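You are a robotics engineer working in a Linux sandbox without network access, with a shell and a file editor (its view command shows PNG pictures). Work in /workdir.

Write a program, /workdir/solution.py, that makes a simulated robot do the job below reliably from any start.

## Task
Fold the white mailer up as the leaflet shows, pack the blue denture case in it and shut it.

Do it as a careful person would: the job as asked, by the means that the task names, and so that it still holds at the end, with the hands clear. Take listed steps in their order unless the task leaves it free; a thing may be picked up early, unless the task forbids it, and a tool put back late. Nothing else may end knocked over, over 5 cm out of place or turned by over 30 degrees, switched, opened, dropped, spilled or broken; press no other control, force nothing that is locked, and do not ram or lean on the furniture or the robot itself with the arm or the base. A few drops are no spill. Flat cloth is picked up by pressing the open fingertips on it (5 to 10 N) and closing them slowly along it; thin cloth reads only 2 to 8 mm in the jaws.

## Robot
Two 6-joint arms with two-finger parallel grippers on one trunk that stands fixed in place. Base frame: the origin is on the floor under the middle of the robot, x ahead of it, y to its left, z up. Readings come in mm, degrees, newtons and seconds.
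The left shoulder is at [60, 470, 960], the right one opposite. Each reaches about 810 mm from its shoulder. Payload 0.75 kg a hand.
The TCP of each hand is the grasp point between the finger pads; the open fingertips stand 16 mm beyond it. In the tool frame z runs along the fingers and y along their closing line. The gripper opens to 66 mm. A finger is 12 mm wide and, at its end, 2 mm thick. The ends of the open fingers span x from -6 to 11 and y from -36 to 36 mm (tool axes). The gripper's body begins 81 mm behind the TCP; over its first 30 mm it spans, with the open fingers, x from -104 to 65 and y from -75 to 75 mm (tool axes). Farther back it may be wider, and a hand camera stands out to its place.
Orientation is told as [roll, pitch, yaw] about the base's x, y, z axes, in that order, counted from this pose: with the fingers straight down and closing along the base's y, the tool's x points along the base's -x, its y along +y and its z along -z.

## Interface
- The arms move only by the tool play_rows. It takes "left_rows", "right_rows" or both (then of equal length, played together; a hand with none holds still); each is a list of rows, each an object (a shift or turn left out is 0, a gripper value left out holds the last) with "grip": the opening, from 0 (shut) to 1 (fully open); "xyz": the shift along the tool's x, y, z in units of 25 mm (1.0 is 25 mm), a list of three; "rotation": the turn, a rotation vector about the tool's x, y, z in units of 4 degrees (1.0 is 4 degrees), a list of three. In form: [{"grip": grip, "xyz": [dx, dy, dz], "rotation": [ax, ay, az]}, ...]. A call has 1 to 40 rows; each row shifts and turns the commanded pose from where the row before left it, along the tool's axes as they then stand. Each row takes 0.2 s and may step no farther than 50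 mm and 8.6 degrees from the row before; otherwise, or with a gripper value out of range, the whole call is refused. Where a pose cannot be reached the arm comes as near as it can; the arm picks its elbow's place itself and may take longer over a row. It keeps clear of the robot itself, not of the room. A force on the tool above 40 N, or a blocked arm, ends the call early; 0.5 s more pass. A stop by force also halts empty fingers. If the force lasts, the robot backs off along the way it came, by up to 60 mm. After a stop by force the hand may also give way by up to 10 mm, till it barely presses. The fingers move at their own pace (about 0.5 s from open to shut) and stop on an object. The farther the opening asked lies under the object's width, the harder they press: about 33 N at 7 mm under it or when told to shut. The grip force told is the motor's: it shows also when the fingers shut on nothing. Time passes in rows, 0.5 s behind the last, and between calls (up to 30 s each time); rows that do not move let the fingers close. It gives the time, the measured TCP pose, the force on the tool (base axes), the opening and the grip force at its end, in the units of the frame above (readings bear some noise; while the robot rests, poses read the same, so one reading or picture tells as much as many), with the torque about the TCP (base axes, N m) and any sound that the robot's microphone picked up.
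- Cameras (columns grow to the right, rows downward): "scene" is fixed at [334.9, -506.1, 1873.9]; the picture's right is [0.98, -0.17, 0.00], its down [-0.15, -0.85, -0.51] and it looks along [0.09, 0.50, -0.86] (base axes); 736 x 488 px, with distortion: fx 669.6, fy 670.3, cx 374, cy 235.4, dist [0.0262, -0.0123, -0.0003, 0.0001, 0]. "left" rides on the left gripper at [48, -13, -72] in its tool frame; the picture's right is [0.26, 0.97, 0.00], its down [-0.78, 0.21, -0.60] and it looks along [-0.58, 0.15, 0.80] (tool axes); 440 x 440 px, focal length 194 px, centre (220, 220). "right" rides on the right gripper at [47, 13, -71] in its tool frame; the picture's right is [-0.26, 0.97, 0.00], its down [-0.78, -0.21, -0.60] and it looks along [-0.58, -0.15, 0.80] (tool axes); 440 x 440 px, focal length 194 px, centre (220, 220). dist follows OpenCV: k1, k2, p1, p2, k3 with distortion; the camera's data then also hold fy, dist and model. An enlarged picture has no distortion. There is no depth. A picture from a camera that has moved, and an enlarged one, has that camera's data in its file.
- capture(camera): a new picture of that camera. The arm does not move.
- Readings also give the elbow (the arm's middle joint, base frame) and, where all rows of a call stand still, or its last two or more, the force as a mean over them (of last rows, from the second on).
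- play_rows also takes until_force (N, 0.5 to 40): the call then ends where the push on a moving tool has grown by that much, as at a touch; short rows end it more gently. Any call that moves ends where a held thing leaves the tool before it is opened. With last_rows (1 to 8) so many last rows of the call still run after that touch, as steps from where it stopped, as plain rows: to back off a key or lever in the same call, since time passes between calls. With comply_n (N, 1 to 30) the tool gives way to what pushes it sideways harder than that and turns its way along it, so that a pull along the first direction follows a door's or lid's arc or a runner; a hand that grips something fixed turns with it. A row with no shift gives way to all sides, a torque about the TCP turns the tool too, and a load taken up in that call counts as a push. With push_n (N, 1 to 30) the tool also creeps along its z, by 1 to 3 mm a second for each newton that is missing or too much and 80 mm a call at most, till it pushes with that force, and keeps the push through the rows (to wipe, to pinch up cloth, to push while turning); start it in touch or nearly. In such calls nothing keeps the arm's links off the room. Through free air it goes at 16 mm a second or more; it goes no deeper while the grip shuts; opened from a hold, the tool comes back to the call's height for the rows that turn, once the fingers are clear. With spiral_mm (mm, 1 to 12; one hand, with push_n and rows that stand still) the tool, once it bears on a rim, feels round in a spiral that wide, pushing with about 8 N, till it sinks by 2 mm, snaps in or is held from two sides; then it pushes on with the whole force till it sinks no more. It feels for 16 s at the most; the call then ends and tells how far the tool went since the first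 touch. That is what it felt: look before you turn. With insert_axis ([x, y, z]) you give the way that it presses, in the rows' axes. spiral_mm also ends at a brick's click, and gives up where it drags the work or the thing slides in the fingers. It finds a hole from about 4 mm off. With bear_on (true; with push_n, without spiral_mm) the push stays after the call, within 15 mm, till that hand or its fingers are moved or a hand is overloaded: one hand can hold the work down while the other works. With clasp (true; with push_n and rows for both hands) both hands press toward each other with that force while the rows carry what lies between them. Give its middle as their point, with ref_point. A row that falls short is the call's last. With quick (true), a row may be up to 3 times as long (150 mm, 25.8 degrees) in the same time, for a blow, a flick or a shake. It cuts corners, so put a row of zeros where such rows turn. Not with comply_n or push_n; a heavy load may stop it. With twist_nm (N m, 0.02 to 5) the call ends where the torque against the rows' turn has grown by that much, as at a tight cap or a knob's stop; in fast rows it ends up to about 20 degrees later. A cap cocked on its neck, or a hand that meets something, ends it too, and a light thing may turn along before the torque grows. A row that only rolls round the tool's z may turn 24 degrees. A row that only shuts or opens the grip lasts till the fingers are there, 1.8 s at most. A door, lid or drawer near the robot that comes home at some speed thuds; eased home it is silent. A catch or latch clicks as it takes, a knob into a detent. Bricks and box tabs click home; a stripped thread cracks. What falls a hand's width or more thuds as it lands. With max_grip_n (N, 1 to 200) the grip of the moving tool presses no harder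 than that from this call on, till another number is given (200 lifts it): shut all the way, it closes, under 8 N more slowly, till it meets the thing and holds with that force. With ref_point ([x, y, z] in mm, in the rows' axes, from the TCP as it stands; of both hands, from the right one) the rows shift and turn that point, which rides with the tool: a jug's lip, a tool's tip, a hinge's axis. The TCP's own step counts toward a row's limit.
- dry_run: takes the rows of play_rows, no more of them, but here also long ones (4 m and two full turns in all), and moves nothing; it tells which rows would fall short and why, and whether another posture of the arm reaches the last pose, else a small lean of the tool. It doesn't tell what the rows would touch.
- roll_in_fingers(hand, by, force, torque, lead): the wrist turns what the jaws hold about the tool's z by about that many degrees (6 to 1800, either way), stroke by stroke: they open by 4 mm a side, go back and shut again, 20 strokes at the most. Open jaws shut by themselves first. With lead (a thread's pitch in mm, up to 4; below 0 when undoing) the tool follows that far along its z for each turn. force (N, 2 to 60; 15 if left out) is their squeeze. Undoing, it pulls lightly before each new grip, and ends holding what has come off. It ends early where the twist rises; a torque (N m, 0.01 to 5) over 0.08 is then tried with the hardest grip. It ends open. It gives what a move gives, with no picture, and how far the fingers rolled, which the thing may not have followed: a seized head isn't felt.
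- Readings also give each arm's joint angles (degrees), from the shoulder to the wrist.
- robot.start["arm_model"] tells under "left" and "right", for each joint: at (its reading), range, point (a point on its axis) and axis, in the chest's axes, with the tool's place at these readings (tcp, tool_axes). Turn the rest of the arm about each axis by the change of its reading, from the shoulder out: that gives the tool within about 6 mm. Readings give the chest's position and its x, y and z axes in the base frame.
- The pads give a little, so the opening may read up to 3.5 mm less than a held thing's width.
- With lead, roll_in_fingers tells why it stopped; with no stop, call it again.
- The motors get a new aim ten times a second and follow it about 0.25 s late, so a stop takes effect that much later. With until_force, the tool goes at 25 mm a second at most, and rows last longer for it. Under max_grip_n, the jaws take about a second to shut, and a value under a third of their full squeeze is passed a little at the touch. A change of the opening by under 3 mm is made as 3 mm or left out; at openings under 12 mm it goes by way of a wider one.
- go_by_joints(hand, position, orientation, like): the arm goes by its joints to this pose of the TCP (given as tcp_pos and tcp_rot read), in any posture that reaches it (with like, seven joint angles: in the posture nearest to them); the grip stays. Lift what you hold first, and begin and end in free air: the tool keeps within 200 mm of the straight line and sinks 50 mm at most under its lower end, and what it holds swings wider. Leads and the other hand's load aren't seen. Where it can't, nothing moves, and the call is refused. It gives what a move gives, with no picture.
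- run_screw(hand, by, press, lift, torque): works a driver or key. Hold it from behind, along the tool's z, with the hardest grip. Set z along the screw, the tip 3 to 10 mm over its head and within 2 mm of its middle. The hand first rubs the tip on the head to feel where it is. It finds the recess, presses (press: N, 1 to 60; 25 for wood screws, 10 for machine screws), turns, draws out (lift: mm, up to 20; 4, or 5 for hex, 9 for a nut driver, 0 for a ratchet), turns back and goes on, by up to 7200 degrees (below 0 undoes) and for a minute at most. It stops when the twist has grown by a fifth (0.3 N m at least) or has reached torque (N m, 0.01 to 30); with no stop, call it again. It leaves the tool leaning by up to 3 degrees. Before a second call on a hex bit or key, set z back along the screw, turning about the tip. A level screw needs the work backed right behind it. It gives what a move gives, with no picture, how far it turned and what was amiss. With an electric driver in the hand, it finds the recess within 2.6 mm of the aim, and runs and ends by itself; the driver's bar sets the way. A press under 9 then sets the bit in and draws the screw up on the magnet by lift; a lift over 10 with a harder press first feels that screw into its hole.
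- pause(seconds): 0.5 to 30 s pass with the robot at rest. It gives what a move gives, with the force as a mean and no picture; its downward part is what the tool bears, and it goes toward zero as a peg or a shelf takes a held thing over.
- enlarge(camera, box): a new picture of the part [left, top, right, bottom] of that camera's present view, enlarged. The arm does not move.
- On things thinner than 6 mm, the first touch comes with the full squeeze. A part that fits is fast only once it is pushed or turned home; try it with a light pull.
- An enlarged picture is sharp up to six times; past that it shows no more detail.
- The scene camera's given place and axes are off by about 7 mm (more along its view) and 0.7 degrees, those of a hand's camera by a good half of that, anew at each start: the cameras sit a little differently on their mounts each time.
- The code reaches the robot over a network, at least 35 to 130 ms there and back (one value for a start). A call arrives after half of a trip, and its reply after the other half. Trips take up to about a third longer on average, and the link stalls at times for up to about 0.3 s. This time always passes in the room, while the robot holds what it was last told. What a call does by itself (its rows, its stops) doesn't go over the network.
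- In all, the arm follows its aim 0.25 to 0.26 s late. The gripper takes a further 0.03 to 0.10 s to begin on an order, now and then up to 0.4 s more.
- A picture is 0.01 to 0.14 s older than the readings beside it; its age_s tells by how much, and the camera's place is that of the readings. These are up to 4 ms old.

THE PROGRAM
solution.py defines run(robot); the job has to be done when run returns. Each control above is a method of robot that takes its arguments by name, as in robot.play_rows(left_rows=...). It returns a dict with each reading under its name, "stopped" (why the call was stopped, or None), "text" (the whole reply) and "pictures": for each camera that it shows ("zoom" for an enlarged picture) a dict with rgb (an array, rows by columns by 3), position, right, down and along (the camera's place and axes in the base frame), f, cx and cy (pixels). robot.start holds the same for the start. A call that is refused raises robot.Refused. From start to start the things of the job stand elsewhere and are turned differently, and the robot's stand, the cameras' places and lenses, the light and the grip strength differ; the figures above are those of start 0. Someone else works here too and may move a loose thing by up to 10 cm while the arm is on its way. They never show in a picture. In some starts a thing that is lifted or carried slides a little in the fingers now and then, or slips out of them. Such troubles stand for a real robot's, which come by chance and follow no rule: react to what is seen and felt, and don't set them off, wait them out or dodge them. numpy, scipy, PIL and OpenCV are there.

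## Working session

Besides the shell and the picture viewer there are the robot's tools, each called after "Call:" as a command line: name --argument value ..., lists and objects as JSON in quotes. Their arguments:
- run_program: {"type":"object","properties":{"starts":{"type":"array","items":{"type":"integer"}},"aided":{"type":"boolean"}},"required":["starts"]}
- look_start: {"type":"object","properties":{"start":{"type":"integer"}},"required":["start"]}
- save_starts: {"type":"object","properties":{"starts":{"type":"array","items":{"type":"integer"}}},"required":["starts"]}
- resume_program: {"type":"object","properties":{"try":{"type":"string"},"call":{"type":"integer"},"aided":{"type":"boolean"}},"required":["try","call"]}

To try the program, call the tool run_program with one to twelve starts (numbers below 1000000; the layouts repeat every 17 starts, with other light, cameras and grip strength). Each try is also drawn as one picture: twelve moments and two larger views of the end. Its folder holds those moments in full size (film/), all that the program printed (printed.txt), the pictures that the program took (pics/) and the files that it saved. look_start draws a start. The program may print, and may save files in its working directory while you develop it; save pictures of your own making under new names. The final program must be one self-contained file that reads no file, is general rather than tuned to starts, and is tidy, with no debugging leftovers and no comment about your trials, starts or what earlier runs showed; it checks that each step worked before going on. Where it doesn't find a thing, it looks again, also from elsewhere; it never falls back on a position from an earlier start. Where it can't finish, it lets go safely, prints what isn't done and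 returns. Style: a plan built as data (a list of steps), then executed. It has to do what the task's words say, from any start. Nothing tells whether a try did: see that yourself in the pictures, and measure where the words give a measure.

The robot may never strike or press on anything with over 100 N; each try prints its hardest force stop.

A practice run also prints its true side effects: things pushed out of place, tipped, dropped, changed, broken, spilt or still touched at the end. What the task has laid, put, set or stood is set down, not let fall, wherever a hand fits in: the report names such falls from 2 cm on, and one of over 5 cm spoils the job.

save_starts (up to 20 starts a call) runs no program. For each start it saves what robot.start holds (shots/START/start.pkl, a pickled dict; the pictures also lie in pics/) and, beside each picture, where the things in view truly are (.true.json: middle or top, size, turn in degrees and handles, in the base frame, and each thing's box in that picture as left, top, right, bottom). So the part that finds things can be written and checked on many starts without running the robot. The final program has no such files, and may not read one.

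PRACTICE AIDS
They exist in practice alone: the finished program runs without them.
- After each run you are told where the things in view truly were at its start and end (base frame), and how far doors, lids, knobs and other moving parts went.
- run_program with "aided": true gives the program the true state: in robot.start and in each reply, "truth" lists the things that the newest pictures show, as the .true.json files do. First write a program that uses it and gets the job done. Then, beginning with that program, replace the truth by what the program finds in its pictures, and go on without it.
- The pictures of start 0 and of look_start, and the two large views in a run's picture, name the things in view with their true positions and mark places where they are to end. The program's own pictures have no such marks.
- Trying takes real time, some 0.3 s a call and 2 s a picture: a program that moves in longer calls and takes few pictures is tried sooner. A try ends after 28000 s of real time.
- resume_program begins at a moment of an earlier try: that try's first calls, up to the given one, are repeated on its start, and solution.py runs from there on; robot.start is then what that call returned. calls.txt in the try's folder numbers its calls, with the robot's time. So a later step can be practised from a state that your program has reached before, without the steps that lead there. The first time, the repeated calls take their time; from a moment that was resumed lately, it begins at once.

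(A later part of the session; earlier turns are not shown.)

Call:
run_program --starts '[8,12,14,3]' --aided true

```text
start 8: the program ran to its end; ended at 0 s after 0 calls; force stops 0; side effects: none; picture: runs/059_start8/film.png
truly, at the start (base frame, mm): white mailer middle [426.0, 296.0, 741.0], turned -164.0 degrees; blue denture case middle [492.0, -30.0, 754.0], turned 38.0 degrees; white mailer inside top [427.0, 292.0, 743.0], turned -164.0 degrees; white mailer right front ear middle [311.0, 342.0, 741.0], turned to -0.0 degrees (shut 90.0, open 0.0); white mailer right outer wall middle [325.0, 267.0, 741.0], turned to -0.0 degrees (shut 90.0, open 0.0); white mailer right wall top middle [296.0, 258.0, 741.0], turned to -0.0 degrees (shut 90.0, open 0.0); white mailer right inner wall middle [268.0, 250.0, 741.0], turned to -0.0 degrees (shut 90.0, open 0.0); white mailer front wall middle [404.0, 370.0, 741.0], turned to 0.0 degrees (shut 90.0, open 0.0); white mailer right back ear middle [353.0, 195.0, 741.0], turned to 0.0 degrees (shut 90.0, open 0.0); white mailer back wall middle [447.0, 221.0, 741.0], turned to -0.0 degrees (shut 90.0, open 0.0); white mailer right lid wing middle [386.0, 123.0, 741.0], turned to 0.0 degrees (shut 90.0, open 0.0); white mailer left front ear middle [498.0, 396.0, 741.0], turned to -0.0 degrees (shut 90.0, open 0.0); white mailer left outer wall middle [526.0, 325.0, 741.0], turned to -0.0 degrees (shut 90.0, open 0.0); white mailer tuck flap middle [489.0, 78.0, 741.0], turned to -0.0 degrees (shut 90.0, open 0.0); white mailer lid middle [468.0, 147.0, 741.0], turned to -0.0 degrees (shut 90.0, open 0.0); white mailer left back ear middle [540.0, 249.0, 741.0], turned to 0.0 degrees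 (shut 90.0, open 0.0)
truly, at the end (base frame, mm): white mailer middle [426.0, 296.0, 741.0], turned -164.0 degrees; blue denture case middle [492.0, -30.0, 754.0], turned 38.0 degrees; white mailer inside top [427.0, 292.0, 743.0], turned -164.0 degrees; white mailer right front ear middle [311.0, 342.0, 741.0], turned to -0.0 degrees (shut 90.0, open 0.0); white mailer right outer wall middle [325.0, 267.0, 741.0], turned to -0.0 degrees (shut 90.0, open 0.0); white mailer right wall top middle [296.0, 258.0, 741.0], turned to -0.0 degrees (shut 90.0, open 0.0); white mailer right inner wall middle [268.0, 250.0, 741.0], turned to -0.0 degrees (shut 90.0, open 0.0); white mailer front wall middle [404.0, 370.0, 741.0], turned to 0.0 degrees (shut 90.0, open 0.0); white mailer right back ear middle [353.0, 195.0, 741.0], turned to 0.0 degrees (shut 90.0, open 0.0); white mailer back wall middle [447.0, 221.0, 741.0], turned to -0.0 degrees (shut 90.0, open 0.0); white mailer right lid wing middle [386.0, 123.0, 741.0], turned to 0.0 degrees (shut 90.0, open 0.0); white mailer left front ear middle [498.0, 396.0, 741.0], turned to -0.0 degrees (shut 90.0, open 0.0); white mailer left outer wall middle [526.0, 325.0, 741.0], turned to -0.0 degrees (shut 90.0, open 0.0); white mailer tuck flap middle [489.0, 78.0, 741.0], turned to -0.0 degrees (shut 90.0, open 0.0); white mailer lid middle [468.0, 147.0, 741.0], turned to -0.0 degrees (shut 90.0, open 0.0); white mailer left back ear middle [540.0, 249.0, 741.0], turned to 0.0 degrees (shut 90.0, open 0.0)
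truly, parts that move: white mailer right front ear turns from 90 (shut) to 0 (open) degrees: -0 at the start, -0 to -0 on the way, -0 at the end; white mailer right outer wall turns from 90 (shut) to 0 (open) degrees: -0 at the start, -0 to -0 on the way, -0 at the end; white mailer right wall top turns from 90 (shut) to 0 (open) degrees: -0 at the start, -0 to -0 on the way, -0 at the end; white mailer right inner wall turns from 90 (shut) to 0 (open) degrees: -0 at the start, -0 to -0 on the way, -0 at the end; white mailer front wall turns from 90 (shut) to 0 (open) degrees: 0 at the start, 0 to 0 on the way, 0 at the end; white mailer right back ear turns from 90 (shut) to 0 (open) degrees: 0 at the start, 0 to 0 on the way, 0 at the end; white mailer back wall turns from 90 (shut) to 0 (open) degrees: -0 at the start, -0 to -0 on the way, -0 at the end; white mailer right lid wing turns from 90 (shut) to 0 (open) degrees: 0 at the start, 0 to 0 on the way, 0 at the end
                                                                                                                                                                                                                                                                                                                                                                                                                                                                                                                                                                                                                                                                                                                                                                                                                                                                                                                                                                                                                                                                                                                                                                                                                                                                                                                                                                                                                                                                 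                                                                                                                                                                                                                                                                                                                                                                                                                                                                                                                                                                                                                                                                                                                         
CRASH Traceback (most recent call last):
  File "solution.py", line 2410, in run
    trouble=carry_out(b,Step(step.name,act,step.check,step.arguments,step.tries)); done.append(f'{k}@{n0}'+(f'x{count[0]}' if count[0]!=1 else ''))
  File "solution.py", line 2298, in carry_out
    for need in step.needs:
                ^^^^^^^^^^
TypeError: 'int' object is not iterable
 | calls 0 t 0 cpu 0 |

start 12: the program ran to its end; ended at 0 s after 0 calls; force stops 0; side effects: none; picture: runs/059_start12/film.png
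truly, at the start (base frame, mm): white mailer middle [328.0, 250.0, 741.0], turned -57.0 degrees; blue denture case middle [528.0, 101.0, 754.0], turned 94.0 degrees; white mailer inside top [331.0, 252.0, 743.0], turned -57.0 degrees; white mailer left back ear middle [339.0, 373.0, 741.0], turned to 0.0 degrees (shut 90.0, open 0.0); white mailer left lid wing middle [411.0, 407.0, 741.0], turned to 0.0 degrees (shut 90.0, open 0.0); white mailer left inner wall middle [238.0, 387.0, 741.0], turned to -0.0 degrees (shut 90.0, open 0.0); white mailer left wall top middle [254.0, 363.0, 741.0], turned to -0.0 degrees (shut 90.0, open 0.0); white mailer left outer wall middle [270.0, 338.0, 741.0], turned to -0.0 degrees (shut 90.0, open 0.0); white mailer lid middle [457.0, 335.0, 741.0], turned to -0.0 degrees (shut 90.0, open 0.0); white mailer back wall middle [393.0, 293.0, 741.0], turned to -0.0 degrees (shut 90.0, open 0.0); white mailer left front ear middle [211.0, 290.0, 741.0], turned to -0.0 degrees (shut 90.0, open 0.0); white mailer tuck flap middle [518.0, 374.0, 741.0], turned to -0.0 degrees (shut 90.0, open 0.0); leaflet middle [640.0, 445.0, 873.0], turned -46.0 degrees; white mailer front wall middle [263.0, 208.0, 741.0], turned to 0.0 degrees (shut 90.0, open 0.0); white mailer right lid wing middle [505.0, 263.0, 741.0], turned to 0.0 degrees (shut 90.0, open 0.0); white mailer right back ear middle [445.0, 211.0, 741.0], turned to 0.0 degrees (shut 90.0, open 0.0)
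truly, at the end (base frame, mm): white mailer middle [328.0, 250.0, 741.0], turned -57.0 degrees; blue denture case middle [528.0, 101.0, 754.0], turned 94.0 degrees; white mailer inside top [331.0, 252.0, 743.0], turned -57.0 degrees; white mailer left back ear middle [339.0, 373.0, 741.0], turned to 0.0 degrees (shut 90.0, open 0.0); white mailer left lid wing middle [411.0, 407.0, 741.0], turned to 0.0 degrees (shut 90.0, open 0.0); white mailer left inner wall middle [238.0, 387.0, 741.0], turned to -0.0 degrees (shut 90.0, open 0.0); white mailer left wall top middle [254.0, 363.0, 741.0], turned to -0.0 degrees (shut 90.0, open 0.0); white mailer left outer wall middle [270.0, 338.0, 741.0], turned to -0.0 degrees (shut 90.0, open 0.0); white mailer lid middle [457.0, 335.0, 741.0], turned to -0.0 degrees (shut 90.0, open 0.0); white mailer back wall middle [393.0, 293.0, 741.0], turned to -0.0 degrees (shut 90.0, open 0.0); white mailer left front ear middle [211.0, 290.0, 741.0], turned to -0.0 degrees (shut 90.0, open 0.0); white mailer tuck flap middle [518.0, 374.0, 741.0], turned to -0.0 degrees (shut 90.0, open 0.0); leaflet middle [640.0, 445.0, 873.0], turned -46.0 degrees; white mailer front wall middle [263.0, 208.0, 741.0], turned to 0.0 degrees (shut 90.0, open 0.0); white mailer right lid wing middle [505.0, 263.0, 741.0], turned to 0.0 degrees (shut 90.0, open 0.0); white mailer right back ear middle [445.0, 211.0, 741.0], turned to 0.0 degrees (shut 90.0, open 0.0)
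truly, parts that move: white mailer left back ear turns from 90 (shut) to 0 (open) degrees: 0 at the start, 0 to 0 on the way, 0 at the end; white mailer left lid wing turns from 90 (shut) to 0 (open) degrees: 0 at the start, 0 to 0 on the way, 0 at the end; white mailer left inner wall turns from 90 (shut) to 0 (open) degrees: -0 at the start, -0 to -0 on the way, -0 at the end; white mailer left wall top turns from 90 (shut) to 0 (open) degrees: -0 at the start, -0 to -0 on the way, -0 at the end; white mailer left outer wall turns from 90 (shut) to 0 (open) degrees: -0 at the start, -0 to -0 on the way, -0 at the end; white mailer lid turns from 90 (shut) to 0 (open) degrees: -0 at the start, -0 to -0 on the way, -0 at the end; white mailer back wall turns from 90 (shut) to 0 (open) degrees: -0 at the start, -0 to -0 on the way, -0 at the end; white mailer left front ear turns from 90 (shut) to 0 (open) degrees: -0 at the start, -0 to -0 on the way, -0 at the end
                                                                                                                                                                                                                                                                                                                                                                                                                                                                                                                                                                                                                                                                                                                                                                                                                                                                                                                                                                                                                                                                                                                                                                                                                                                                                                                                                                                                                                                                          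                                                                                                                                                                                                                                                                                                                                                                                                                                                                                                                                                                                                                                                                                                                
CRASH Traceback (most recent call last):
  File "solution.py", line 2410, in run
    trouble=carry_out(b,Step(step.name,act,step.check,step.arguments,step.tries)); done.append(f'{k}@{n0}'+(f'x{count[0]}' if count[0]!=1 else ''))
  File "solution.py", line 2298, in carry_out
    for need in step.needs:
                ^^^^^^^^^^
TypeError: 'int' object is not iterable
 | calls 0 t 0 cpu 0 |

start 14: the program ran to its end; ended at 0 s after 0 calls; force stops 0; side effects: none; picture: runs/059_start14/film.png
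truly, at the start (base frame, mm): white mailer middle [363.0, 140.0, 741.0], turned -51.0 degrees; blue denture case middle [557.0, -19.0, 754.0], turned 30.0 degrees; white mailer inside top [366.0, 143.0, 743.0], turned -51.0 degrees; white mailer left back ear middle [362.0, 264.0, 741.0], turned to 0.0 degrees (shut 90.0, open 0.0); white mailer left lid wing middle [430.0, 304.0, 741.0], turned to 0.0 degrees (shut 90.0, open 0.0); white mailer back wall middle [424.0, 189.0, 741.0], turned to -0.0 degrees (shut 90.0, open 0.0); white mailer lid middle [483.0, 237.0, 741.0], turned to -0.0 degrees (shut 90.0, open 0.0); white mailer left outer wall middle [297.0, 222.0, 741.0], turned to -0.0 degrees (shut 90.0, open 0.0); white mailer left wall top middle [278.0, 246.0, 741.0], turned to -0.0 degrees (shut 90.0, open 0.0); white mailer right front ear middle [363.0, 16.0, 741.0], turned to -0.0 degrees (shut 90.0, open 0.0); white mailer tuck flap middle [540.0, 282.0, 741.0], turned to -0.0 degrees (shut 90.0, open 0.0); white mailer left inner wall middle [260.0, 268.0, 741.0], turned to -0.0 degrees (shut 90.0, open 0.0); white mailer right lid wing middle [538.0, 170.0, 741.0], turned to 0.0 degrees (shut 90.0, open 0.0); white mailer right back ear middle [483.0, 112.0, 741.0], turned to 0.0 degrees (shut 90.0, open 0.0); white mailer right wall top middle [447.0, 35.0, 741.0], turned to -0.0 degrees (shut 90.0, open 0.0); white mailer right inner wall middle [465.0, 12.0, 741.0], turned to -0.0 degrees (shut 90.0, open 0.0)
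truly, at the end (base frame, mm): white mailer middle [363.0, 140.0, 741.0], turned -51.0 degrees; blue denture case middle [557.0, -19.0, 754.0], turned 30.0 degrees; white mailer inside top [366.0, 143.0, 743.0], turned -51.0 degrees; white mailer left back ear middle [362.0, 264.0, 741.0], turned to 0.0 degrees (shut 90.0, open 0.0); white mailer left lid wing middle [430.0, 304.0, 741.0], turned to 0.0 degrees (shut 90.0, open 0.0); white mailer back wall middle [424.0, 189.0, 741.0], turned to -0.0 degrees (shut 90.0, open 0.0); white mailer lid middle [483.0, 237.0, 741.0], turned to -0.0 degrees (shut 90.0, open 0.0); white mailer left outer wall middle [297.0, 222.0, 741.0], turned to -0.0 degrees (shut 90.0, open 0.0); white mailer left wall top middle [278.0, 246.0, 741.0], turned to -0.0 degrees (shut 90.0, open 0.0); white mailer right front ear middle [363.0, 16.0, 741.0], turned to -0.0 degrees (shut 90.0, open 0.0); white mailer tuck flap middle [540.0, 282.0, 741.0], turned to -0.0 degrees (shut 90.0, open 0.0); white mailer left inner wall middle [260.0, 268.0, 741.0], turned to -0.0 degrees (shut 90.0, open 0.0); white mailer right lid wing middle [538.0, 170.0, 741.0], turned to 0.0 degrees (shut 90.0, open 0.0); white mailer right back ear middle [483.0, 112.0, 741.0], turned to 0.0 degrees (shut 90.0, open 0.0); white mailer right wall top middle [447.0, 35.0, 741.0], turned to -0.0 degrees (shut 90.0, open 0.0); white mailer right inner wall middle [465.0, 12.0, 741.0], turned to -0.0 degrees (shut 90.0, open 0.0)
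truly, parts that move: white mailer left back ear turns from 90 (shut) to 0 (open) degrees: 0 at the start, 0 to 0 on the way, 0 at the end; white mailer left lid wing turns from 90 (shut) to 0 (open) degrees: 0 at the start, 0 to 0 on the way, 0 at the end; white mailer back wall turns from 90 (shut) to 0 (open) degrees: -0 at the start, -0 to -0 on the way, -0 at the end; white mailer lid turns from 90 (shut) to 0 (open) degrees: -0 at the start, -0 to -0 on the way, -0 at the end; white mailer left outer wall turns from 90 (shut) to 0 (open) degrees: -0 at the start, -0 to -0 on the way, -0 at the end; white mailer left wall top turns from 90 (shut) to 0 (open) degrees: -0 at the start, -0 to -0 on the way, -0 at the end; white mailer right front ear turns from 90 (shut) to 0 (open) degrees: -0 at the start, -0 to -0 on the way, -0 at the end; white mailer tuck flap turns from 90 (shut) to 0 (open) degrees: -0 at the start, -0 to -0 on the way, -0 at the end
                                                                                                                                                                                                                                                                                                                                                                                                                                                                                                                                                                                                                                                                                                                                                                                                                                                                                                                                                                                                                                                                                                                                                                                                                                                                                                                                                                                                                                                                               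                                                                                                                                                                                                                                                                                                                                                                                                                                                                                                                                                                                                                                                                                                           
CRASH Traceback (most recent call last):
  File "solution.py", line 2410, in run
    trouble=carry_out(b,Step(step.name,act,step.check,step.arguments,step.tries)); done.append(f'{k}@{n0}'+(f'x{count[0]}' if count[0]!=1 else ''))
  File "solution.py", line 2298, in carry_out
    for need in step.needs:
                ^^^^^^^^^^
TypeError: 'int' object is not iterable
 | calls 0 t 0 cpu 0 |

start 3: the program ran to its end; ended at 0 s after 0 calls; force stops 0; side effects: none; picture: runs/059_start3/film.png
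truly, at the start (base frame, mm): white mailer middle [413.0, 114.0, 741.0], turned -28.0 degrees; blue denture case middle [603.0, -99.0, 754.0], turned -124.0 degrees; white mailer inside top [415.0, 118.0, 743.0], turned -28.0 degrees; white mailer front wall middle [377.0, 46.0, 741.0], turned to 0.0 degrees (shut 90.0, open 0.0); white mailer right front ear middle [464.0, 1.0, 741.0], turned to -0.0 degrees (shut 90.0, open 0.0); white mailer left front ear middle [292.0, 92.0, 741.0], turned to -0.0 degrees (shut 90.0, open 0.0); white mailer left back ear middle [363.0, 227.0, 741.0], turned to 0.0 degrees (shut 90.0, open 0.0); white mailer left lid wing middle [409.0, 292.0, 741.0], turned to 0.0 degrees (shut 90.0, open 0.0); white mailer back wall middle [450.0, 184.0, 741.0], turned to -0.0 degrees (shut 90.0, open 0.0); white mailer left outer wall middle [320.0, 163.0, 741.0], turned to -0.0 degrees (shut 90.0, open 0.0); white mailer left wall top middle [294.0, 177.0, 741.0], turned to -0.0 degrees (shut 90.0, open 0.0); white mailer lid middle [485.0, 251.0, 741.0], turned to -0.0 degrees (shut 90.0, open 0.0); white mailer right outer wall middle [506.0, 66.0, 741.0], turned to -0.0 degrees (shut 90.0, open 0.0); white mailer left inner wall middle [268.0, 191.0, 741.0], turned to -0.0 degrees (shut 90.0, open 0.0); white mailer right wall top middle [533.0, 52.0, 741.0], turned to -0.0 degrees (shut 90.0, open 0.0); white mailer right inner wall middle [558.0, 38.0, 741.0], turned to -0.0 degrees (shut 90.0, open 0.0)
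truly, at the end (base frame, mm): white mailer middle [413.0, 114.0, 741.0], turned -28.0 degrees; blue denture case middle [603.0, -99.0, 754.0], turned -124.0 degrees; white mailer inside top [415.0, 118.0, 743.0], turned -28.0 degrees; white mailer front wall middle [377.0, 46.0, 741.0], turned to 0.0 degrees (shut 90.0, open 0.0); white mailer right front ear middle [464.0, 1.0, 741.0], turned to -0.0 degrees (shut 90.0, open 0.0); white mailer left front ear middle [292.0, 92.0, 741.0], turned to -0.0 degrees (shut 90.0, open 0.0); white mailer left back ear middle [363.0, 227.0, 741.0], turned to 0.0 degrees (shut 90.0, open 0.0); white mailer left lid wing middle [409.0, 292.0, 741.0], turned to 0.0 degrees (shut 90.0, open 0.0); white mailer back wall middle [450.0, 184.0, 741.0], turned to -0.0 degrees (shut 90.0, open 0.0); white mailer left outer wall middle [320.0, 163.0, 741.0], turned to -0.0 degrees (shut 90.0, open 0.0); white mailer left wall top middle [294.0, 177.0, 741.0], turned to -0.0 degrees (shut 90.0, open 0.0); white mailer lid middle [485.0, 251.0, 741.0], turned to -0.0 degrees (shut 90.0, open 0.0); white mailer right outer wall middle [506.0, 66.0, 741.0], turned to -0.0 degrees (shut 90.0, open 0.0); white mailer left inner wall middle [268.0, 191.0, 741.0], turned to -0.0 degrees (shut 90.0, open 0.0); white mailer right wall top middle [533.0, 52.0, 741.0], turned to -0.0 degrees (shut 90.0, open 0.0); white mailer right inner wall middle [558.0, 38.0, 741.0], turned to -0.0 degrees (shut 90.0, open 0.0)
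truly, parts that move: white mailer front wall turns from 90 (shut) to 0 (open) degrees: 0 at the start, 0 to 0 on the way, 0 at the end; white mailer right front ear turns from 90 (shut) to 0 (open) degrees: -0 at the start, -0 to -0 on the way, -0 at the end; white mailer left front ear turns from 90 (shut) to 0 (open) degrees: -0 at the start, -0 to -0 on the way, -0 at the end; white mailer left back ear turns from 90 (shut) to 0 (open) degrees: 0 at the start, 0 to 0 on the way, 0 at the end; white mailer left lid wing turns from 90 (shut) to 0 (open) degrees: 0 at the start, 0 to 0 on the way, 0 at the end; white mailer back wall turns from 90 (shut) to 0 (open) degrees: -0 at the start, -0 to -0 on the way, -0 at the end; white mailer left outer wall turns from 90 (shut) to 0 (open) degrees: -0 at the start, -0 to -0 on the way, -0 at the end; white mailer left wall top turns from 90 (shut) to 0 (open) degrees: -0 at the start, -0 to -0 on the way, -0 at the end
                                                                                                                                                                                                                                                                                                                                                                                                                                                                                                                                                                                                                                                                                                                                                                                                                                                                                                                                                                                                                                                                                                                                                                                                                                                                                                                                                                                                                                                                       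                                                                                                                                                                                                                                                                                                                                                                                                                                                                                                                                                                                                                                                                                                                   
CRASH Traceback (most recent call last):
  File "solution.py", line 2410, in run
    trouble=carry_out(b,Step(step.name,act,step.check,step.arguments,step.tries)); done.append(f'{k}@{n0}'+(f'x{count[0]}' if count[0]!=1 else ''))
  File "solution.py", line 2298, in carry_out
    for need in step.needs:
                ^^^^^^^^^^
TypeError: 'int' object is not iterable
 | calls 0 t 0 cpu 0 |
```

```bash
cd /workdir; grep -n "def locate_case\|def survey\|def calibrate\|def see_case\|def fold_wing" src/*.py; wc -l src/*.py dev/har.py; cat mk.sh; cat dev/ed.py; cat dev/har.py
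```

```text
src/g_job.py:86:    def see_case(self, view):
src/h_steps.py:451:def fold_wing(bench, hand):
src/i_plan.py:14:def calibrate(bench, count):
src/i_plan.py:39:def locate_case(bench):
src/i_plan.py:54:def survey(bench):
   254 src/a_geom.py
   102 src/b_model.py
   228 src/c_arm.py
   251 src/d_eye.py
   208 src/e_ashape.py
   181 src/e_cal.py
   142 src/f_room.py
   211 src/g_job.py
   522 src/h_steps.py
   220 src/i_plan.py
   100 dev/har.py
  2419 total
#!/bin/bash
# mk.sh "python settings" [RUN STEP]
cat src/[a-y]*.py dev/har.py > solution.py
echo "$1" >> solution.py
if [ -n "$2" ]; then python3 - "$2" "$3" <<'P'
import sys,pickle,base64,glob
d=glob.glob('runs/'+sys.argv[1]+'*')[0]; n,b=pickle.load(open(d+'/log.pkl','rb'))['snaps'][int(sys.argv[2])]
open('solution.py','a').write(f"RESUME=({sys.argv[2]},{base64.b64encode(b)!r})\n"); print('resume',d,'call',n,len(b))
P
fi
python3 -m py_compile solution.py && rm -rf __pycache__
def sub(f,a,b,n=1):
    f=f if '/' in f else __import__('glob').glob('/workdir/src/'+f+'*.py')[0]
    s=open(f).read(); assert a in s,(f,a); open(f,'w').write(s.replace(a,b) if n==0 else s.replace(a,b,n))
def cut(f,a,b,new):
    f=f if '/' in f else __import__('glob').glob('/workdir/src/'+f+'*.py')[0]
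    s=open(f).read(); i=s.index(a); j=s.index(b,i+1) if b else len(s); open(f,'w').write(s[:i]+new+s[j:])


# ================= development harness
import pickle,time,inspect,base64,zlib,traceback,copy
np.set_printoptions(precision=1,suppress=True,linewidth=220)
USE_TRUTH=True; RESUME=None; STOP=None; AFTER=None
def key(n): return n.replace('white mailer ','').replace('wall top','top').replace(' wall','').replace('lid wing','wing').replace(' flap','')
def short(n): return ''.join(w[0] for w in n.split()) if ' ' in n else n
class Logged:
    def __init__(s,r):
        s._r=r; s.start=r.start; s.Refused=r.Refused; s.log=[]; s.n=0; s.last=r.start; s.truth={}; s.looks=[]; s.shown={}; s.b=None; s.G=None; s.events=[]; s._t(r.start)
    def _t(s,r):
        for t in r.get('truth',[]): s.truth[key(t['name'])]=t
    def state(s):
        d={short(k):round(t['now']) for k,t in s.truth.items() if 'now' in t}
        for k,n in(('white mailer','M'),('blue denture case','C')):
            if k in s.truth: t=s.truth[k]; d[n]=tuple(round(v) for v in(*t['centre'],t['yaw'],t['tilt']))
        return d
    def __getattr__(s,name):
        f=getattr(s._r,name)
        def call(**kw):
            r=f(**kw); s.n+=1; s._t(r)
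            if 'left_tcp_pos' in r: s.last=r
            fr=[x for x in inspect.stack(0)[1:] if x.function not in('<lambda>','<genexpr>','play','take','call')]; fr=fr[:[x.function for x in fr].index('carry_out')] if any(x.function=='carry_out' for x in fr) else fr[:2]
            fr=[x for x in fr if x.function not in('act','move','dev_close','dev_track','close_up','follow_together','sweep','dev_cal')]; where='<'.join(x.function for x in fr[:2])
            s.log.append(dict(n=s.n,name=name,kw=kw,where=where,reply={k:v for k,v in r.items() if k!='pictures'}))
            extra=[l for l in r['text'].split('\n') if l and not l.startswith(('time_s','left_','right_','chest','left joints','right joints','stops so far'))]
            if name in('capture','enlarge') or extra and 'as much as was asked' in extra[0]: extra=''
            d=s.state(); ch=' '.join(f'{k}={v}'.replace(' ','') for k,v in d.items() if s.shown.get(k)!=v); s.shown=d; arms=''
            if s.b is not None and s.b.box is not None and name=='play_rows':
                iB=inverse(s.b.box)
                for h in s.b.busy:
                    a=copy.copy(s.b.rig.arms[h]); a.read(r); arms+=f" {h[0]}:e{iB[:3,:3]@-a.miss()} F{(iB[:3,:3]@a.force).round()} w{a.width:.0f}"
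            print(f'[{s.n}] {s.last["time_s"]:.0f}s {name[:4]} {where}{arms} {ch}',*(['>>',extra] if extra else []))
            if extra: s.events.append(f'{s.n}:{extra[0][:50]}')
            return r
        return call
def true_box(L):
    m=L.truth['white mailer']; return level(*m['centre'][:2],740.,m['yaw'])
real_track=getattr(Eyes,'track',None); real_cal=calibrate; real_close=Eyes.close_up
def dev_close(self,*a):
    v=real_close(self,*a); self.last_view=(self.rig.robot.n,v); return v
Eyes.close_up=dev_close
def dev_track(self,box,angles,creases):
    L=self.rig.robot; t0=time.process_time()
    if real_track: got=real_track(self,box,angles,creases)
    else: got=None; self.close_up(box_points(box,angles))
    n,v=self.last_view; true=None
    if 'white mailer' in L.truth: true=(L.G@true_box(L),{**angles,**{k:t['now'] for k,t in L.truth.items() if k in angles and 'now' in t}})
    L.looks.append(dict(n=n,frame=v.frame,box=box,angles=dict(angles),creases=creases,arms={h:(a.joints,a.width) for h,a in self.rig.arms.items()},true=true,got=got,busy=set(L.b.busy),where=L.log[-1]['where'],tilt=L.truth.get('white mailer',{}).get('tilt'),case=L.truth.get('blue denture case')))
    if got and true:
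        D=inverse(true[0])@got[0]; print('    track err',D[:2,3],round(bearing(D[:,0]),1),{short(k):round(got[1][k]-true[1][k]) for k in angles if k in creases or abs(got[1][k]-true[1][k])>10},f'q{got[2]:.2f}',round(time.process_time()-t0,1))
    elif got: print('    track',got[0][:2,3],round(bearing(got[0][:,0]),1),{short(k):round(got[1][k]) for k in creases},f'q{got[2]:.2f}')
    r=true if USE_TRUTH else got
    return r[0],dict(r[1]),1.
Eyes.track=dev_track
def dev_cal(b,count):
    real_cal(b,count); L=b.rig.robot
    if 'white mailer' in L.truth: L.G=b.box@inverse(true_box(L))
    print('   cal',len(b.eyes.sights),len(b.eyes.lies),b.box[:3,3],round(bearing(b.box[:,0]),1),*[a.offsets for a in b.rig.arms.values()])
for s_ in PLAN:
    if s_.act is real_cal: s_.act=dev_cal
def snapshot(b):
    L=b.rig.robot; e=copy.copy(b.eyes); e.rig=None; e.last_view=None; e.__dict__.pop('recent',None)
    def slim(v): v=copy.copy(v); v.rgb=v.grey=None; return v
    e.scene=slim(e.scene); e.lenses={h:slim(v) for h,v in e.lenses.items()}; e.sights=[]; e.scene_views=[]
    R=copy.copy(b.room)
    if R: R.chart=copy.copy(R.chart); R.chart.rgb=R.chart.light=R.chart.slope=None; R.free=R.free.round(); R.known=R.known.round()
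    def plain(o):
        if isinstance(o,(View,Chart,Room,Eyes,Arm)): return ('OBJ',type(o).__name__,{k:plain(v) for k,v in vars(o).items()})
        if isinstance(o,dict): return {k:plain(v) for k,v in o.items()}
        return o
    return zlib.compress(pickle.dumps(plain(dict(eyes=e,room=R,arms=b.rig.arms,box=b.box,case=b.case,angles=b.angles,bent=b.bent,G=getattr(L,'G',None),n=L.n,truth=L.truth))))
def restore(L,blob):
    def rich(o):
        if isinstance(o,tuple) and len(o)==3 and isinstance(o[0],str) and o[0]=='OBJ':
            x=globals()[o[1]].__new__(globals()[o[1]]); x.__dict__.update({k:rich(v) for k,v in o[2].items()}); return x
        if isinstance(o,dict): return {k:rich(v) for k,v in o.items()}
        return o
    S=rich(pickle.loads(zlib.decompress(base64.b64decode(blob)))); b=Bench.__new__(Bench); b.rig=Rig.__new__(Rig); b.rig.robot=L; b.rig.arms=S['arms']; b.eyes=S['eyes']; b.eyes.rig=b.rig
    b.room,b.box,b.case,b.angles,b.busy=S['room'],S['box'],S['case'],dict(S['angles']),set(); b.pressed={h for h in HANDS if is_locked(b.angles,h)}; b.clicks_before={h:-(h in b.pressed) for h in HANDS}; b.taken_from=None; b.rig.clicks=b.rig.calls=0; b.unsure=[]; b.seen_at=None; b.bent=S.get('bent',{k for k,v in b.angles.items() if abs(v)>8}|{'lid'}); L.G=S['G']; L.n=S['n']; L.truth={**S['truth'],**L.truth}; return b
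def run(robot):
    L=Logged(robot); snaps={}; done=[]; first=0; t0=time.process_time()
    try:
        if RESUME: first=RESUME[0]; b=restore(L,RESUME[1])
        else: b=Bench(L)
        L.b=b
        for k,step in list(enumerate(PLAN))[first:STOP]:
            snaps[k]=(L.n,snapshot(b)); n0=L.n; print(f'==== {k} {step.name} at call {L.n}'); count=[0]
            def act(*a,f=step.act): count[0]+=1; return f(*a)
            trouble=carry_out(b,Step(step.name,act,step.check,step.arguments,step.tries)); done.append(f'{k}@{n0}'+(f'x{count[0]}' if count[0]!=1 else ''))
            if k==2 and b.room: print('   room',b.room.overhang[:2,3],round(bearing(b.room.overhang[:,0]),1),b.room.work[:2,3])
            if trouble: done.append('FAILED '+step.name+': '+trouble); break
        else:
            snaps[k+1]=(L.n,snapshot(b))
            if AFTER: AFTER(b)
    except Exception: traceback.print_exc(); done.append('CRASH '+traceback.format_exc()[-400:])
    finally:
        pickle.dump(dict(log=L.log,looks=L.looks,snaps=snaps),open('log.pkl','wb'))
        print(' '*2500); print(*done,'| calls',L.n,'t',round(L.last['time_s']),'cpu',round(time.process_time()-t0),'|',*[e for e in L.events if 'click' not in e][-6:])
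```

```bash
cd /workdir; cat src/i_plan.py; cat src/g_job.py
```

```text
# ---------------------------------------------------------------- getting to know the bench

def park_arms(bench):
    """Each arm gets the resting place from which it hides the least of the bench."""
    for hand, arm in bench.rig.arms.items():
        swings = (25, 10, -10, -30, -50) if hand == "right" else (25, 10, 0)
        options = [np.r_[arm.side * swing, arm.home[1:]] for swing in swings]
        arm.home = options[np.argmin([bench.eyes.hidden_share(hand, q, BENCH_HEIGHT) + 0.01 * k for k, q in enumerate(options)])]
        bench.rig.jump(hand, arm.home)


def calibrate(bench, count):
    """Each hand looks at the flat blank from many sides; that tells how its joints and its camera truly stand."""
    eyes, rig = bench.eyes, bench.rig
    lie = eyes.find_blank()
    bench.box = eyes.lies[lie]
    for hand in HANDS:
        for _ in range(3):
            sights = []
            for q in eyes.viewpoints(hand, eyes.lies[lie], count, len(eyes.sights)):
                rig.sweep(hand, q, 0)
                sights.append(Sight(hand, rig.arms[hand].reading, eyes.hand_view(hand), lie))
                eyes.measure(sights[-1])
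            bench.rest(hand)
            sights, lie = [sight for sight in sights if sight.blank is not None], eyes.find_blank()
            eyes.sights += [sight for sight in sights if sight.lie == lie]
            if sum(sight.lie == lie and sight.hand == hand for sight in eyes.sights) >= 0.6 * count:
                break
        else:
            raise Failure(f"the {hand} hand's camera does not find the mailer")
    if eyes.adjust() > 2.0:
        raise Failure("the cameras do not agree")
    eyes.place_scene()
    bench.box = eyes.lies[lie]


def locate_case(bench):
    """Finds the case: with the scene camera, or else with the hands' cameras from here and there."""
    eyes = bench.eyes
    case = find_case(eyes.overview(), bench.box[2, 3])[0]
    if case is not None and bench.see_case(eyes.close_up(place(case, CASE_HULL), 70.0)):
        return
    for hand, swing in (("right", 35), ("right", 12), ("right", 58), ("left", -35), ("left", -12)):
        bench.sweep(hand, np.array([swing, 5.0, 85.0, 0.0, 85.0, 0.0]), 66)
        found = bench.see_case(eyes.hand_view(hand))
        bench.rest(hand)
        if found:
            return
    raise Failure("the case is not to be seen")


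def survey(bench):
    eyes = bench.eyes
    for sight in eyes.sights:
        sight.view.frame = eyes.lies[sight.lie] @ inverse(sight.blank)
    locate_case(bench)
    scene = eyes.overview()
    edge = find_bench_edge([sight.view for sight in eyes.sights] + [scene], bench.box)
    if edge is None:
        raise Failure("the bench's edge is not to be seen")
    bench.room = Room(scene, edge, bench.box, bench.case)


# ---------------------------------------------------------------- checking the steps

def case_is_clear(bench):
    bench.look()
    locate_case(bench)
    return bench.room.gap(bench.room.work_zone(bench.box), bench.case, CASE_RING) > 3


def overhangs(bench):
    bench.look()
    off = inverse(bench.room.overhang) @ bench.box
    return abs(off[0, 3]) < 18 and abs(off[1, 3]) < 7 and abs(bearing(off[:, 0])) < 4.5


def is_near(bench, goal, far, turned):
    bench.look()
    return (np.array(gap(bench.box, goal)) < (far, turned)).all()


def is_at_edge(bench):
    return is_near(bench, bench.room.overhang, 32, 9)


def is_at_work(bench):
    """Once the lid hangs over the front wall, the mailer stays where it is."""
    return is_near(bench, bench.room.work, 15, 7) or bench.angles["lid"] > 20


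def folded(least, *creases):
    def check(bench, *_):
        bench.look()
        return all(bench.angles[crease] > least for crease in creases)
    return check


def side_is_home(bench, hand):
    bench.look()
    return is_locked(bench.angles, hand) and hand in bench.pressed


def is_packed(bench):
    bench.look()
    locate_case(bench)
    return bench.in_box(bench.case)


def lies_along(bench):
    return is_packed(bench) and (np.abs(place(inverse(bench.box) @ bench.case, CASE_RING)[:, :2] - CASE_MIDDLE) < (54, 37)).all()


def is_shut(bench):
    bench.look()
    return bench.angles["lid"] > 86 and bench.angles["tuck"] > 70


# ---------------------------------------------------------------- the plan

@dataclass
class Step:
    """Something to do until its check holds; a step with no check is done once it has run through.
    The steps that it needs are checked, and done again if need be, before each try."""
    name: str
    act: object
    check: object = None
    arguments: tuple = ()
    needs: tuple = ()
    tries: int = 4


CLEAR = Step("slide the case out of the way", clear_case, case_is_clear)
OVERHANG = Step("slide the mailer to the bench's edge", lambda bench: slide_blank(bench, bench.room.overhang), overhangs,
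                needs=(CLEAR,), tries=8)
AT_EDGE = Step("bring the mailer back to the edge", lambda bench: carry_to(bench, bench.room.overhang), is_at_edge)
AT_WORK = Step("set the mailer between the hands", lambda bench: carry_to(bench, bench.room.work), is_at_work)
PACKED = Step("pack the case", pack_case, is_packed, needs=(AT_WORK,), tries=8)
ALONG = Step("turn the case along the box", turn_case, lies_along, needs=(PACKED, AT_WORK), tries=5)

PLAN = [
    Step("park the arms", park_arms),
    Step("calibrate on the flat mailer", calibrate, None, (11,)),
    Step("survey the bench", survey),
    CLEAR,
    OVERHANG,
    Step("calibrate at the place of work", calibrate, None, (6,)),
    Step("fold the front wall up", fold_front, folded(70, "front"), needs=(CLEAR, OVERHANG)),
    Step("raise the back wall", raise_back, folded(30, "back"), needs=(AT_EDGE,)),
    Step("fold the back wall up", fold_back, folded(72, "back"), needs=(AT_EDGE,)),
    AT_WORK,
    Step("fold the left ears in", fold_ears, folded(72, "left back ear", "left front ear"), ("left",), (AT_WORK,)),
    Step("fold the right ears in", fold_ears, folded(72, "right back ear", "right front ear"), ("right",), (AT_WORK,)),
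    Step("roll the left wall over its ears", fold_side, side_is_home, ("left",), (AT_WORK,)),
    Step("roll the right wall over its ears", fold_side, side_is_home, ("right",), (AT_WORK,)),
    Step("fold the tuck", fold_tuck, folded(52, "tuck"), needs=(AT_WORK,)),
    PACKED,
    ALONG,
    Step("fold the left wing", fold_wing, folded(70, "left wing"), ("left",), (AT_WORK, ALONG)),
    Step("fold the right wing", fold_wing, folded(70, "right wing"), ("right",), (AT_WORK, ALONG)),
    Step("shut the lid", shut_lid, is_shut, needs=(AT_WORK,)),
]


def let_go(bench):
    """Puts back what is carried, opens the fingers, draws the hands back the way they point, and takes them to rest."""
    def attempt(action, *arguments, **options):
        try:
            action(*arguments, **options)
        except (Failure, bench.rig.robot.Refused):
            return False
        return True

    if bench.taken_from is not None:
        attempt(put_case_back, bench)
    for hand in sorted(bench.busy, key=lambda hand: bench.rig.arms[hand].force[2]):
        arm = bench.rig.arms[hand]
        tool, back = arm.tool, bench.backward(arm.tool)
        attempt(bench.rig.move, hand, Way(tool), Way(tool, opening=min(66, arm.width + 22)), Way(tool), max_grip_n=200)
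        for offsets in ([60 * back, 75 * back + (0, 0, 40)], [20 * back, 20 * back + (0, 0, 70)], [(0, 0, 80)]):
            if attempt(bench.withdraw, hand, offsets, rest=False):
                break
    bench.busy.clear()
    for hand, arm in bench.rig.arms.items():
        if bench.box is None or not attempt(bench.rest, hand):
            attempt(bench.rig.jump, hand, arm.home)


def carry_out(bench, step):
    """Does a step, and again where it has not worked; gives None or what went wrong last."""
    trouble = None
    for attempt in range(step.tries + 1):
        try:
            if step.check and step.check(bench, *step.arguments):
                return None
            if attempt < step.tries:
                for need in step.needs:
                    if carry_out(bench, need):
                        return "could not " + need.name
                step.act(bench, *step.arguments)
                if not step.check:
                    return None
                trouble = "it did not hold"
        except (Failure, bench.rig.robot.Refused) as error:
            trouble = str(error)
            print(f"{step.name}: {trouble}")
            let_go(bench)
    return trouble


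def run(robot):
    bench = Bench(robot)
    for index, step in enumerate(PLAN):
        trouble = carry_out(bench, step)
        if trouble:
            print(f"Stopped ({trouble}). Not done: " + "; ".join(rest.name for rest in PLAN[index:]) + ".")
            return
    print("The mailer is folded, packed and shut.")


# ---------------------------------------------------------------- handling the mailer

SIDE = {"left": -1, "right": 1}
OTHER = {"left": "right", "right": "left"}


def sided(vector, hand):
    """A point or offset that is given for the mailer's right side, on either side."""
    return np.array([SIDE[hand] * vector[0], *vector[1:]], float)


def sided_attitude(angles, hand):
    heading, lean, roll = angles
    return (heading, lean, roll) if hand == "right" else (180 - heading, lean, -roll)


def part_way(a, b, share):
    return tuple(np.add(a, share * np.subtract(b, a)))


def raised(tool, height):
    return pose(tool[:3, :3], tool[:3, 3] + height * UP)


@dataclass
class Key:
    """A moment of a fold: the creases' angles, the tool's attitude, opening and push, and how far out its tip has slid."""
    angles: tuple
    attitude: tuple
    opening: float = 0.0
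    force: float = 0.0
    slide: float = 0.0


def between_keys(keys, step=9.0):
    out = [keys[0]]
    for a, b in zip(keys, keys[1:]):
        count = int(np.ceil(max(1, np.abs(np.subtract(b.angles, a.angles)).sum() / step, abs(b.slide - a.slide) / 5,
                                abs(b.opening - a.opening) / 22)))
        for share in np.arange(1, count + 1) / count:
            out.append(Key(*(np.add(u, np.subtract(v, u) * share) for u, v in zip(vars(a).values(), vars(b).values()))))
    return out


class Bench:
    """The arms at work, with what is known of the mailer's place, its creases and the case."""

    def __init__(self, robot):
        self.rig = Rig(robot)
        self.eyes = Eyes(self.rig)
        self.room = self.box = self.case = None
        self.angles = dict.fromkeys(CREASES, 0.0)
        self.bent, self.unsure, self.seen_at = set(), [], None
        self.busy, self.taken_from = set(), None
        self.pressed, self.clicks_before = set(), dict.fromkeys(HANDS, 0)

    # -------- looking

    def expect(self, angles):
        """Notes where some creases are about to go; the next look seeks them over their whole range."""
        self.angles = {**self.angles, **angles}
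        self.bent.update(angles)
        self.unsure += [name for name in angles if name not in self.unsure and not name.endswith(("top", "inner"))]

    def look(self):
        """Measures the mailer's place and its creases anew, unless the arms have rested since the last look."""
        if self.seen_at != self.rig.calls:
            self.box, angles, _ = self.eyes.track(self.box, self.angles, self.unsure)
            self.angles = {name: angles[name] if name in self.bent else 0.0 for name in CREASES}
            self.unsure, self.seen_at = [], self.rig.calls

    def confirm(self):
        """Before the first touch: the mailer must still be where the hand is bound for."""
        box = self.box
        self.look()
        far, turned = gap(box, self.box)
        if far > 4.5 or turned > 3:
            raise Failure("the mailer has been moved")
        self.box = box

    def in_box(self, case):
        return (np.abs(place(inverse(self.box), case[:3, 3])[:2]) < (FLOOR_X, FLOOR_Y)).all()

    def see_case(self, view):
        """Measures the case's place in a picture; false if it is not plainly in view."""
        def hidden(points):
            return hidden_by_panels(frames_of(self.box, self.angles), points, view.frame[:3, 3])[1:].any(0)

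        case, miss = find_case(view, self.box[2, 3], hidden)
        if case is not None and self.in_box(case):
            case, miss = find_case(view, self.box[2, 3] + CARD, hidden)
        self.case = case if miss < 3.0 else self.case
        return miss < 3.0

    # -------- poses

    def at(self, point, axes, tip=TIP):
        """The tool pose that puts a fingertip at a point; point and axes are in the mailer frame."""
        return self.box @ pose(axes, np.asarray(point, float) - axes @ tip)

    def resting(self, point, angles, opening=0.0):
        return self.box @ touching(np.array(point, float), attitude(*angles), opening)

    def shifted(self, tool, offset):
        return pose(tool[:3, :3], tool[:3, 3] + self.box[:3, :3] @ offset)

    def backward(self, tool):
        return -self.box[:3, :3].T @ tool[:3, 2]

    def frame(self, panel, **angles):
        return panel_frames({**self.angles, **angles})[panel]

    def touch(self, panel, spot, angles, key, finger):
        """The way point at which a finger just touches a panel's outer face, with its tip over a spot of it."""
        frame, spot = self.frame(panel, **angles), spot + key.slide * np.array(PANELS[panel][2])
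        axes, tip = attitude(*key.attitude), fingertip(finger, key.opening)
        flat = (finger_edges(finger, key.opening) - tip) @ axes.T @ frame[:3, :3] + (*spot, 0.0)
        depth = flat[inside_outline(PANELS[panel][3], flat), 2].max()
        return Way(self.at(place(frame, (*spot, -depth)), axes, tip), key.force * self.box[:3, :3] @ frame[:3, 2],
                   pace=12.0, opening=key.opening)

    def arc(self, panel, spot, creases, keys, finger=0):
        return [self.touch(panel, spot, dict(zip(creases, key.angles)), key, finger) for key in between_keys(keys)]

    def on_front_wall(self, x, angle, sway, roll, radius=26.0):
        """The tool pose for holding the front wall from above, swayed in the wall's plane."""
        frame = self.frame("front", front=angle)
        along = frame[:3, :3] @ (np.sin(np.radians(sway)), np.cos(np.radians(sway)), 0.0)
        return self.at(place(frame, (x, -FLOOR_Y - radius, CARD / 2)), aim(along, roll * frame[:3, 2]))

    def tipped(self, axis, pivot, degrees):
        r = turn(unit(axis), degrees)
        return self.box @ pose(r, pivot - r @ pivot)

    # -------- moves

    def wait(self, seconds):
        self.rig.take(self.rig.robot.pause(seconds=seconds))

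    def sweep(self, hand, q, opening=None):
        """Through free air to a posture, in as low an arch as keeps clear of the mailer."""
        arm, points = self.rig.arms[hand], box_points(self.box, self.angles)
        width = max(arm.width, opening or 0.0)

        def spare(joints):
            links = arm_points(hand, joints)[1][:4, None]
            return min(hand_gap(forward(hand, joints), points, width), np.linalg.norm(links - points, axis=2).min() - ARM_RADIUS)

        wanted = min(22.0, spare(arm.goal) - 2, spare(q) - 2)
        traces = [arm.sweep(q, opening, lift) for lift in (0, 30, 60, 100, 150)]
        self.rig.play({hand: max(traces, key=lambda trace: min(wanted, *(spare(row[0]) for row in trace)))})

    def travel(self, hand, tool, opening=None, tip=TIP):
        """Through free air to a pose."""
        q = easy_posture(hand, within_reach(hand, tool, tip))
        if q is None:
            raise Failure(f"the {hand} arm cannot reach its work")
        self.rig.arms[hand].point = tip
        self.sweep(hand, q, opening)

    def approach(self, hand, tool, offsets, opening, tip=TIP, check=None):
        """Come up to a pose by way of places beside it, and stop exactly at the last of them."""
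        stops = [self.shifted(tool, offset) for offset in offsets]
        self.travel(hand, stops[0], opening, tip)
        if check or not self.busy:
            (check or self.confirm)()
        self.busy.add(hand)
        self.rig.move(hand, *(Way(stop) for stop in stops[1:]))
        self.rig.settle(hand)

    def withdraw(self, hand, offsets, rest=True):
        start = self.rig.arms[hand].aimed
        self.rig.move(hand, *(Way(self.shifted(start, offset), pace=20.0) for offset in offsets))
        self.busy.discard(hand)
        if rest:
            self.rest(hand)

    def rest(self, hand):
        self.sweep(hand, self.rig.arms[hand].home)

    def press(self, hand, tool, force, opening=0.0, check=None):
        """Set the fingertips down on something flat."""
        back = self.backward(tool)
        self.approach(hand, tool, [90 * back + (0, 0, 20), 8 * back], opening, check=check)
        self.rig.move(hand, Way(tool, pace=5.0), Way(tool, -force * UP))

    def unpress(self, hand, rest=True):
        self.withdraw(hand, [(0, 0, 0), (0, 0, 5), 90 * self.backward(self.rig.arms[hand].aimed) + (0, 0, 20)], rest)

    def grip(self, hand, tool, opening=26.0, back=80.0):
        away = self.backward(tool)
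        self.approach(hand, tool, [(back + 30) * away, 12 * away], opening)
        self.rig.move(hand, Way(tool, pace=8.0))
        self.rig.move(hand, Way(tool, opening=0.0), Way(tool), Way(tool))

    def ungrip(self, hand, opening=24.0, back=100.0, rest=True):
        tool = self.rig.arms[hand].aimed
        self.rig.move(hand, Way(tool), Way(tool, opening=opening), Way(tool))
        self.withdraw(hand, [back * self.backward(tool)], rest)

    def bear(self, hand, force):
        self.rig.move(hand, Way(self.rig.arms[hand].aimed, -force * UP))

    def carry(self, hand, boxes, share=1.0):
        """Take the held mailer through some poses; the hand makes only a share of their turn."""
        tool = self.rig.arms[hand].aimed
        ends = [box @ inverse(self.box) @ tool for box in boxes]
        self.rig.move(hand, *(Way(pose(blend(tool, end, share)[:3, :3], end[:3, 3]), pace=20.0) for end in ends))
        self.box = boxes[-1]
```

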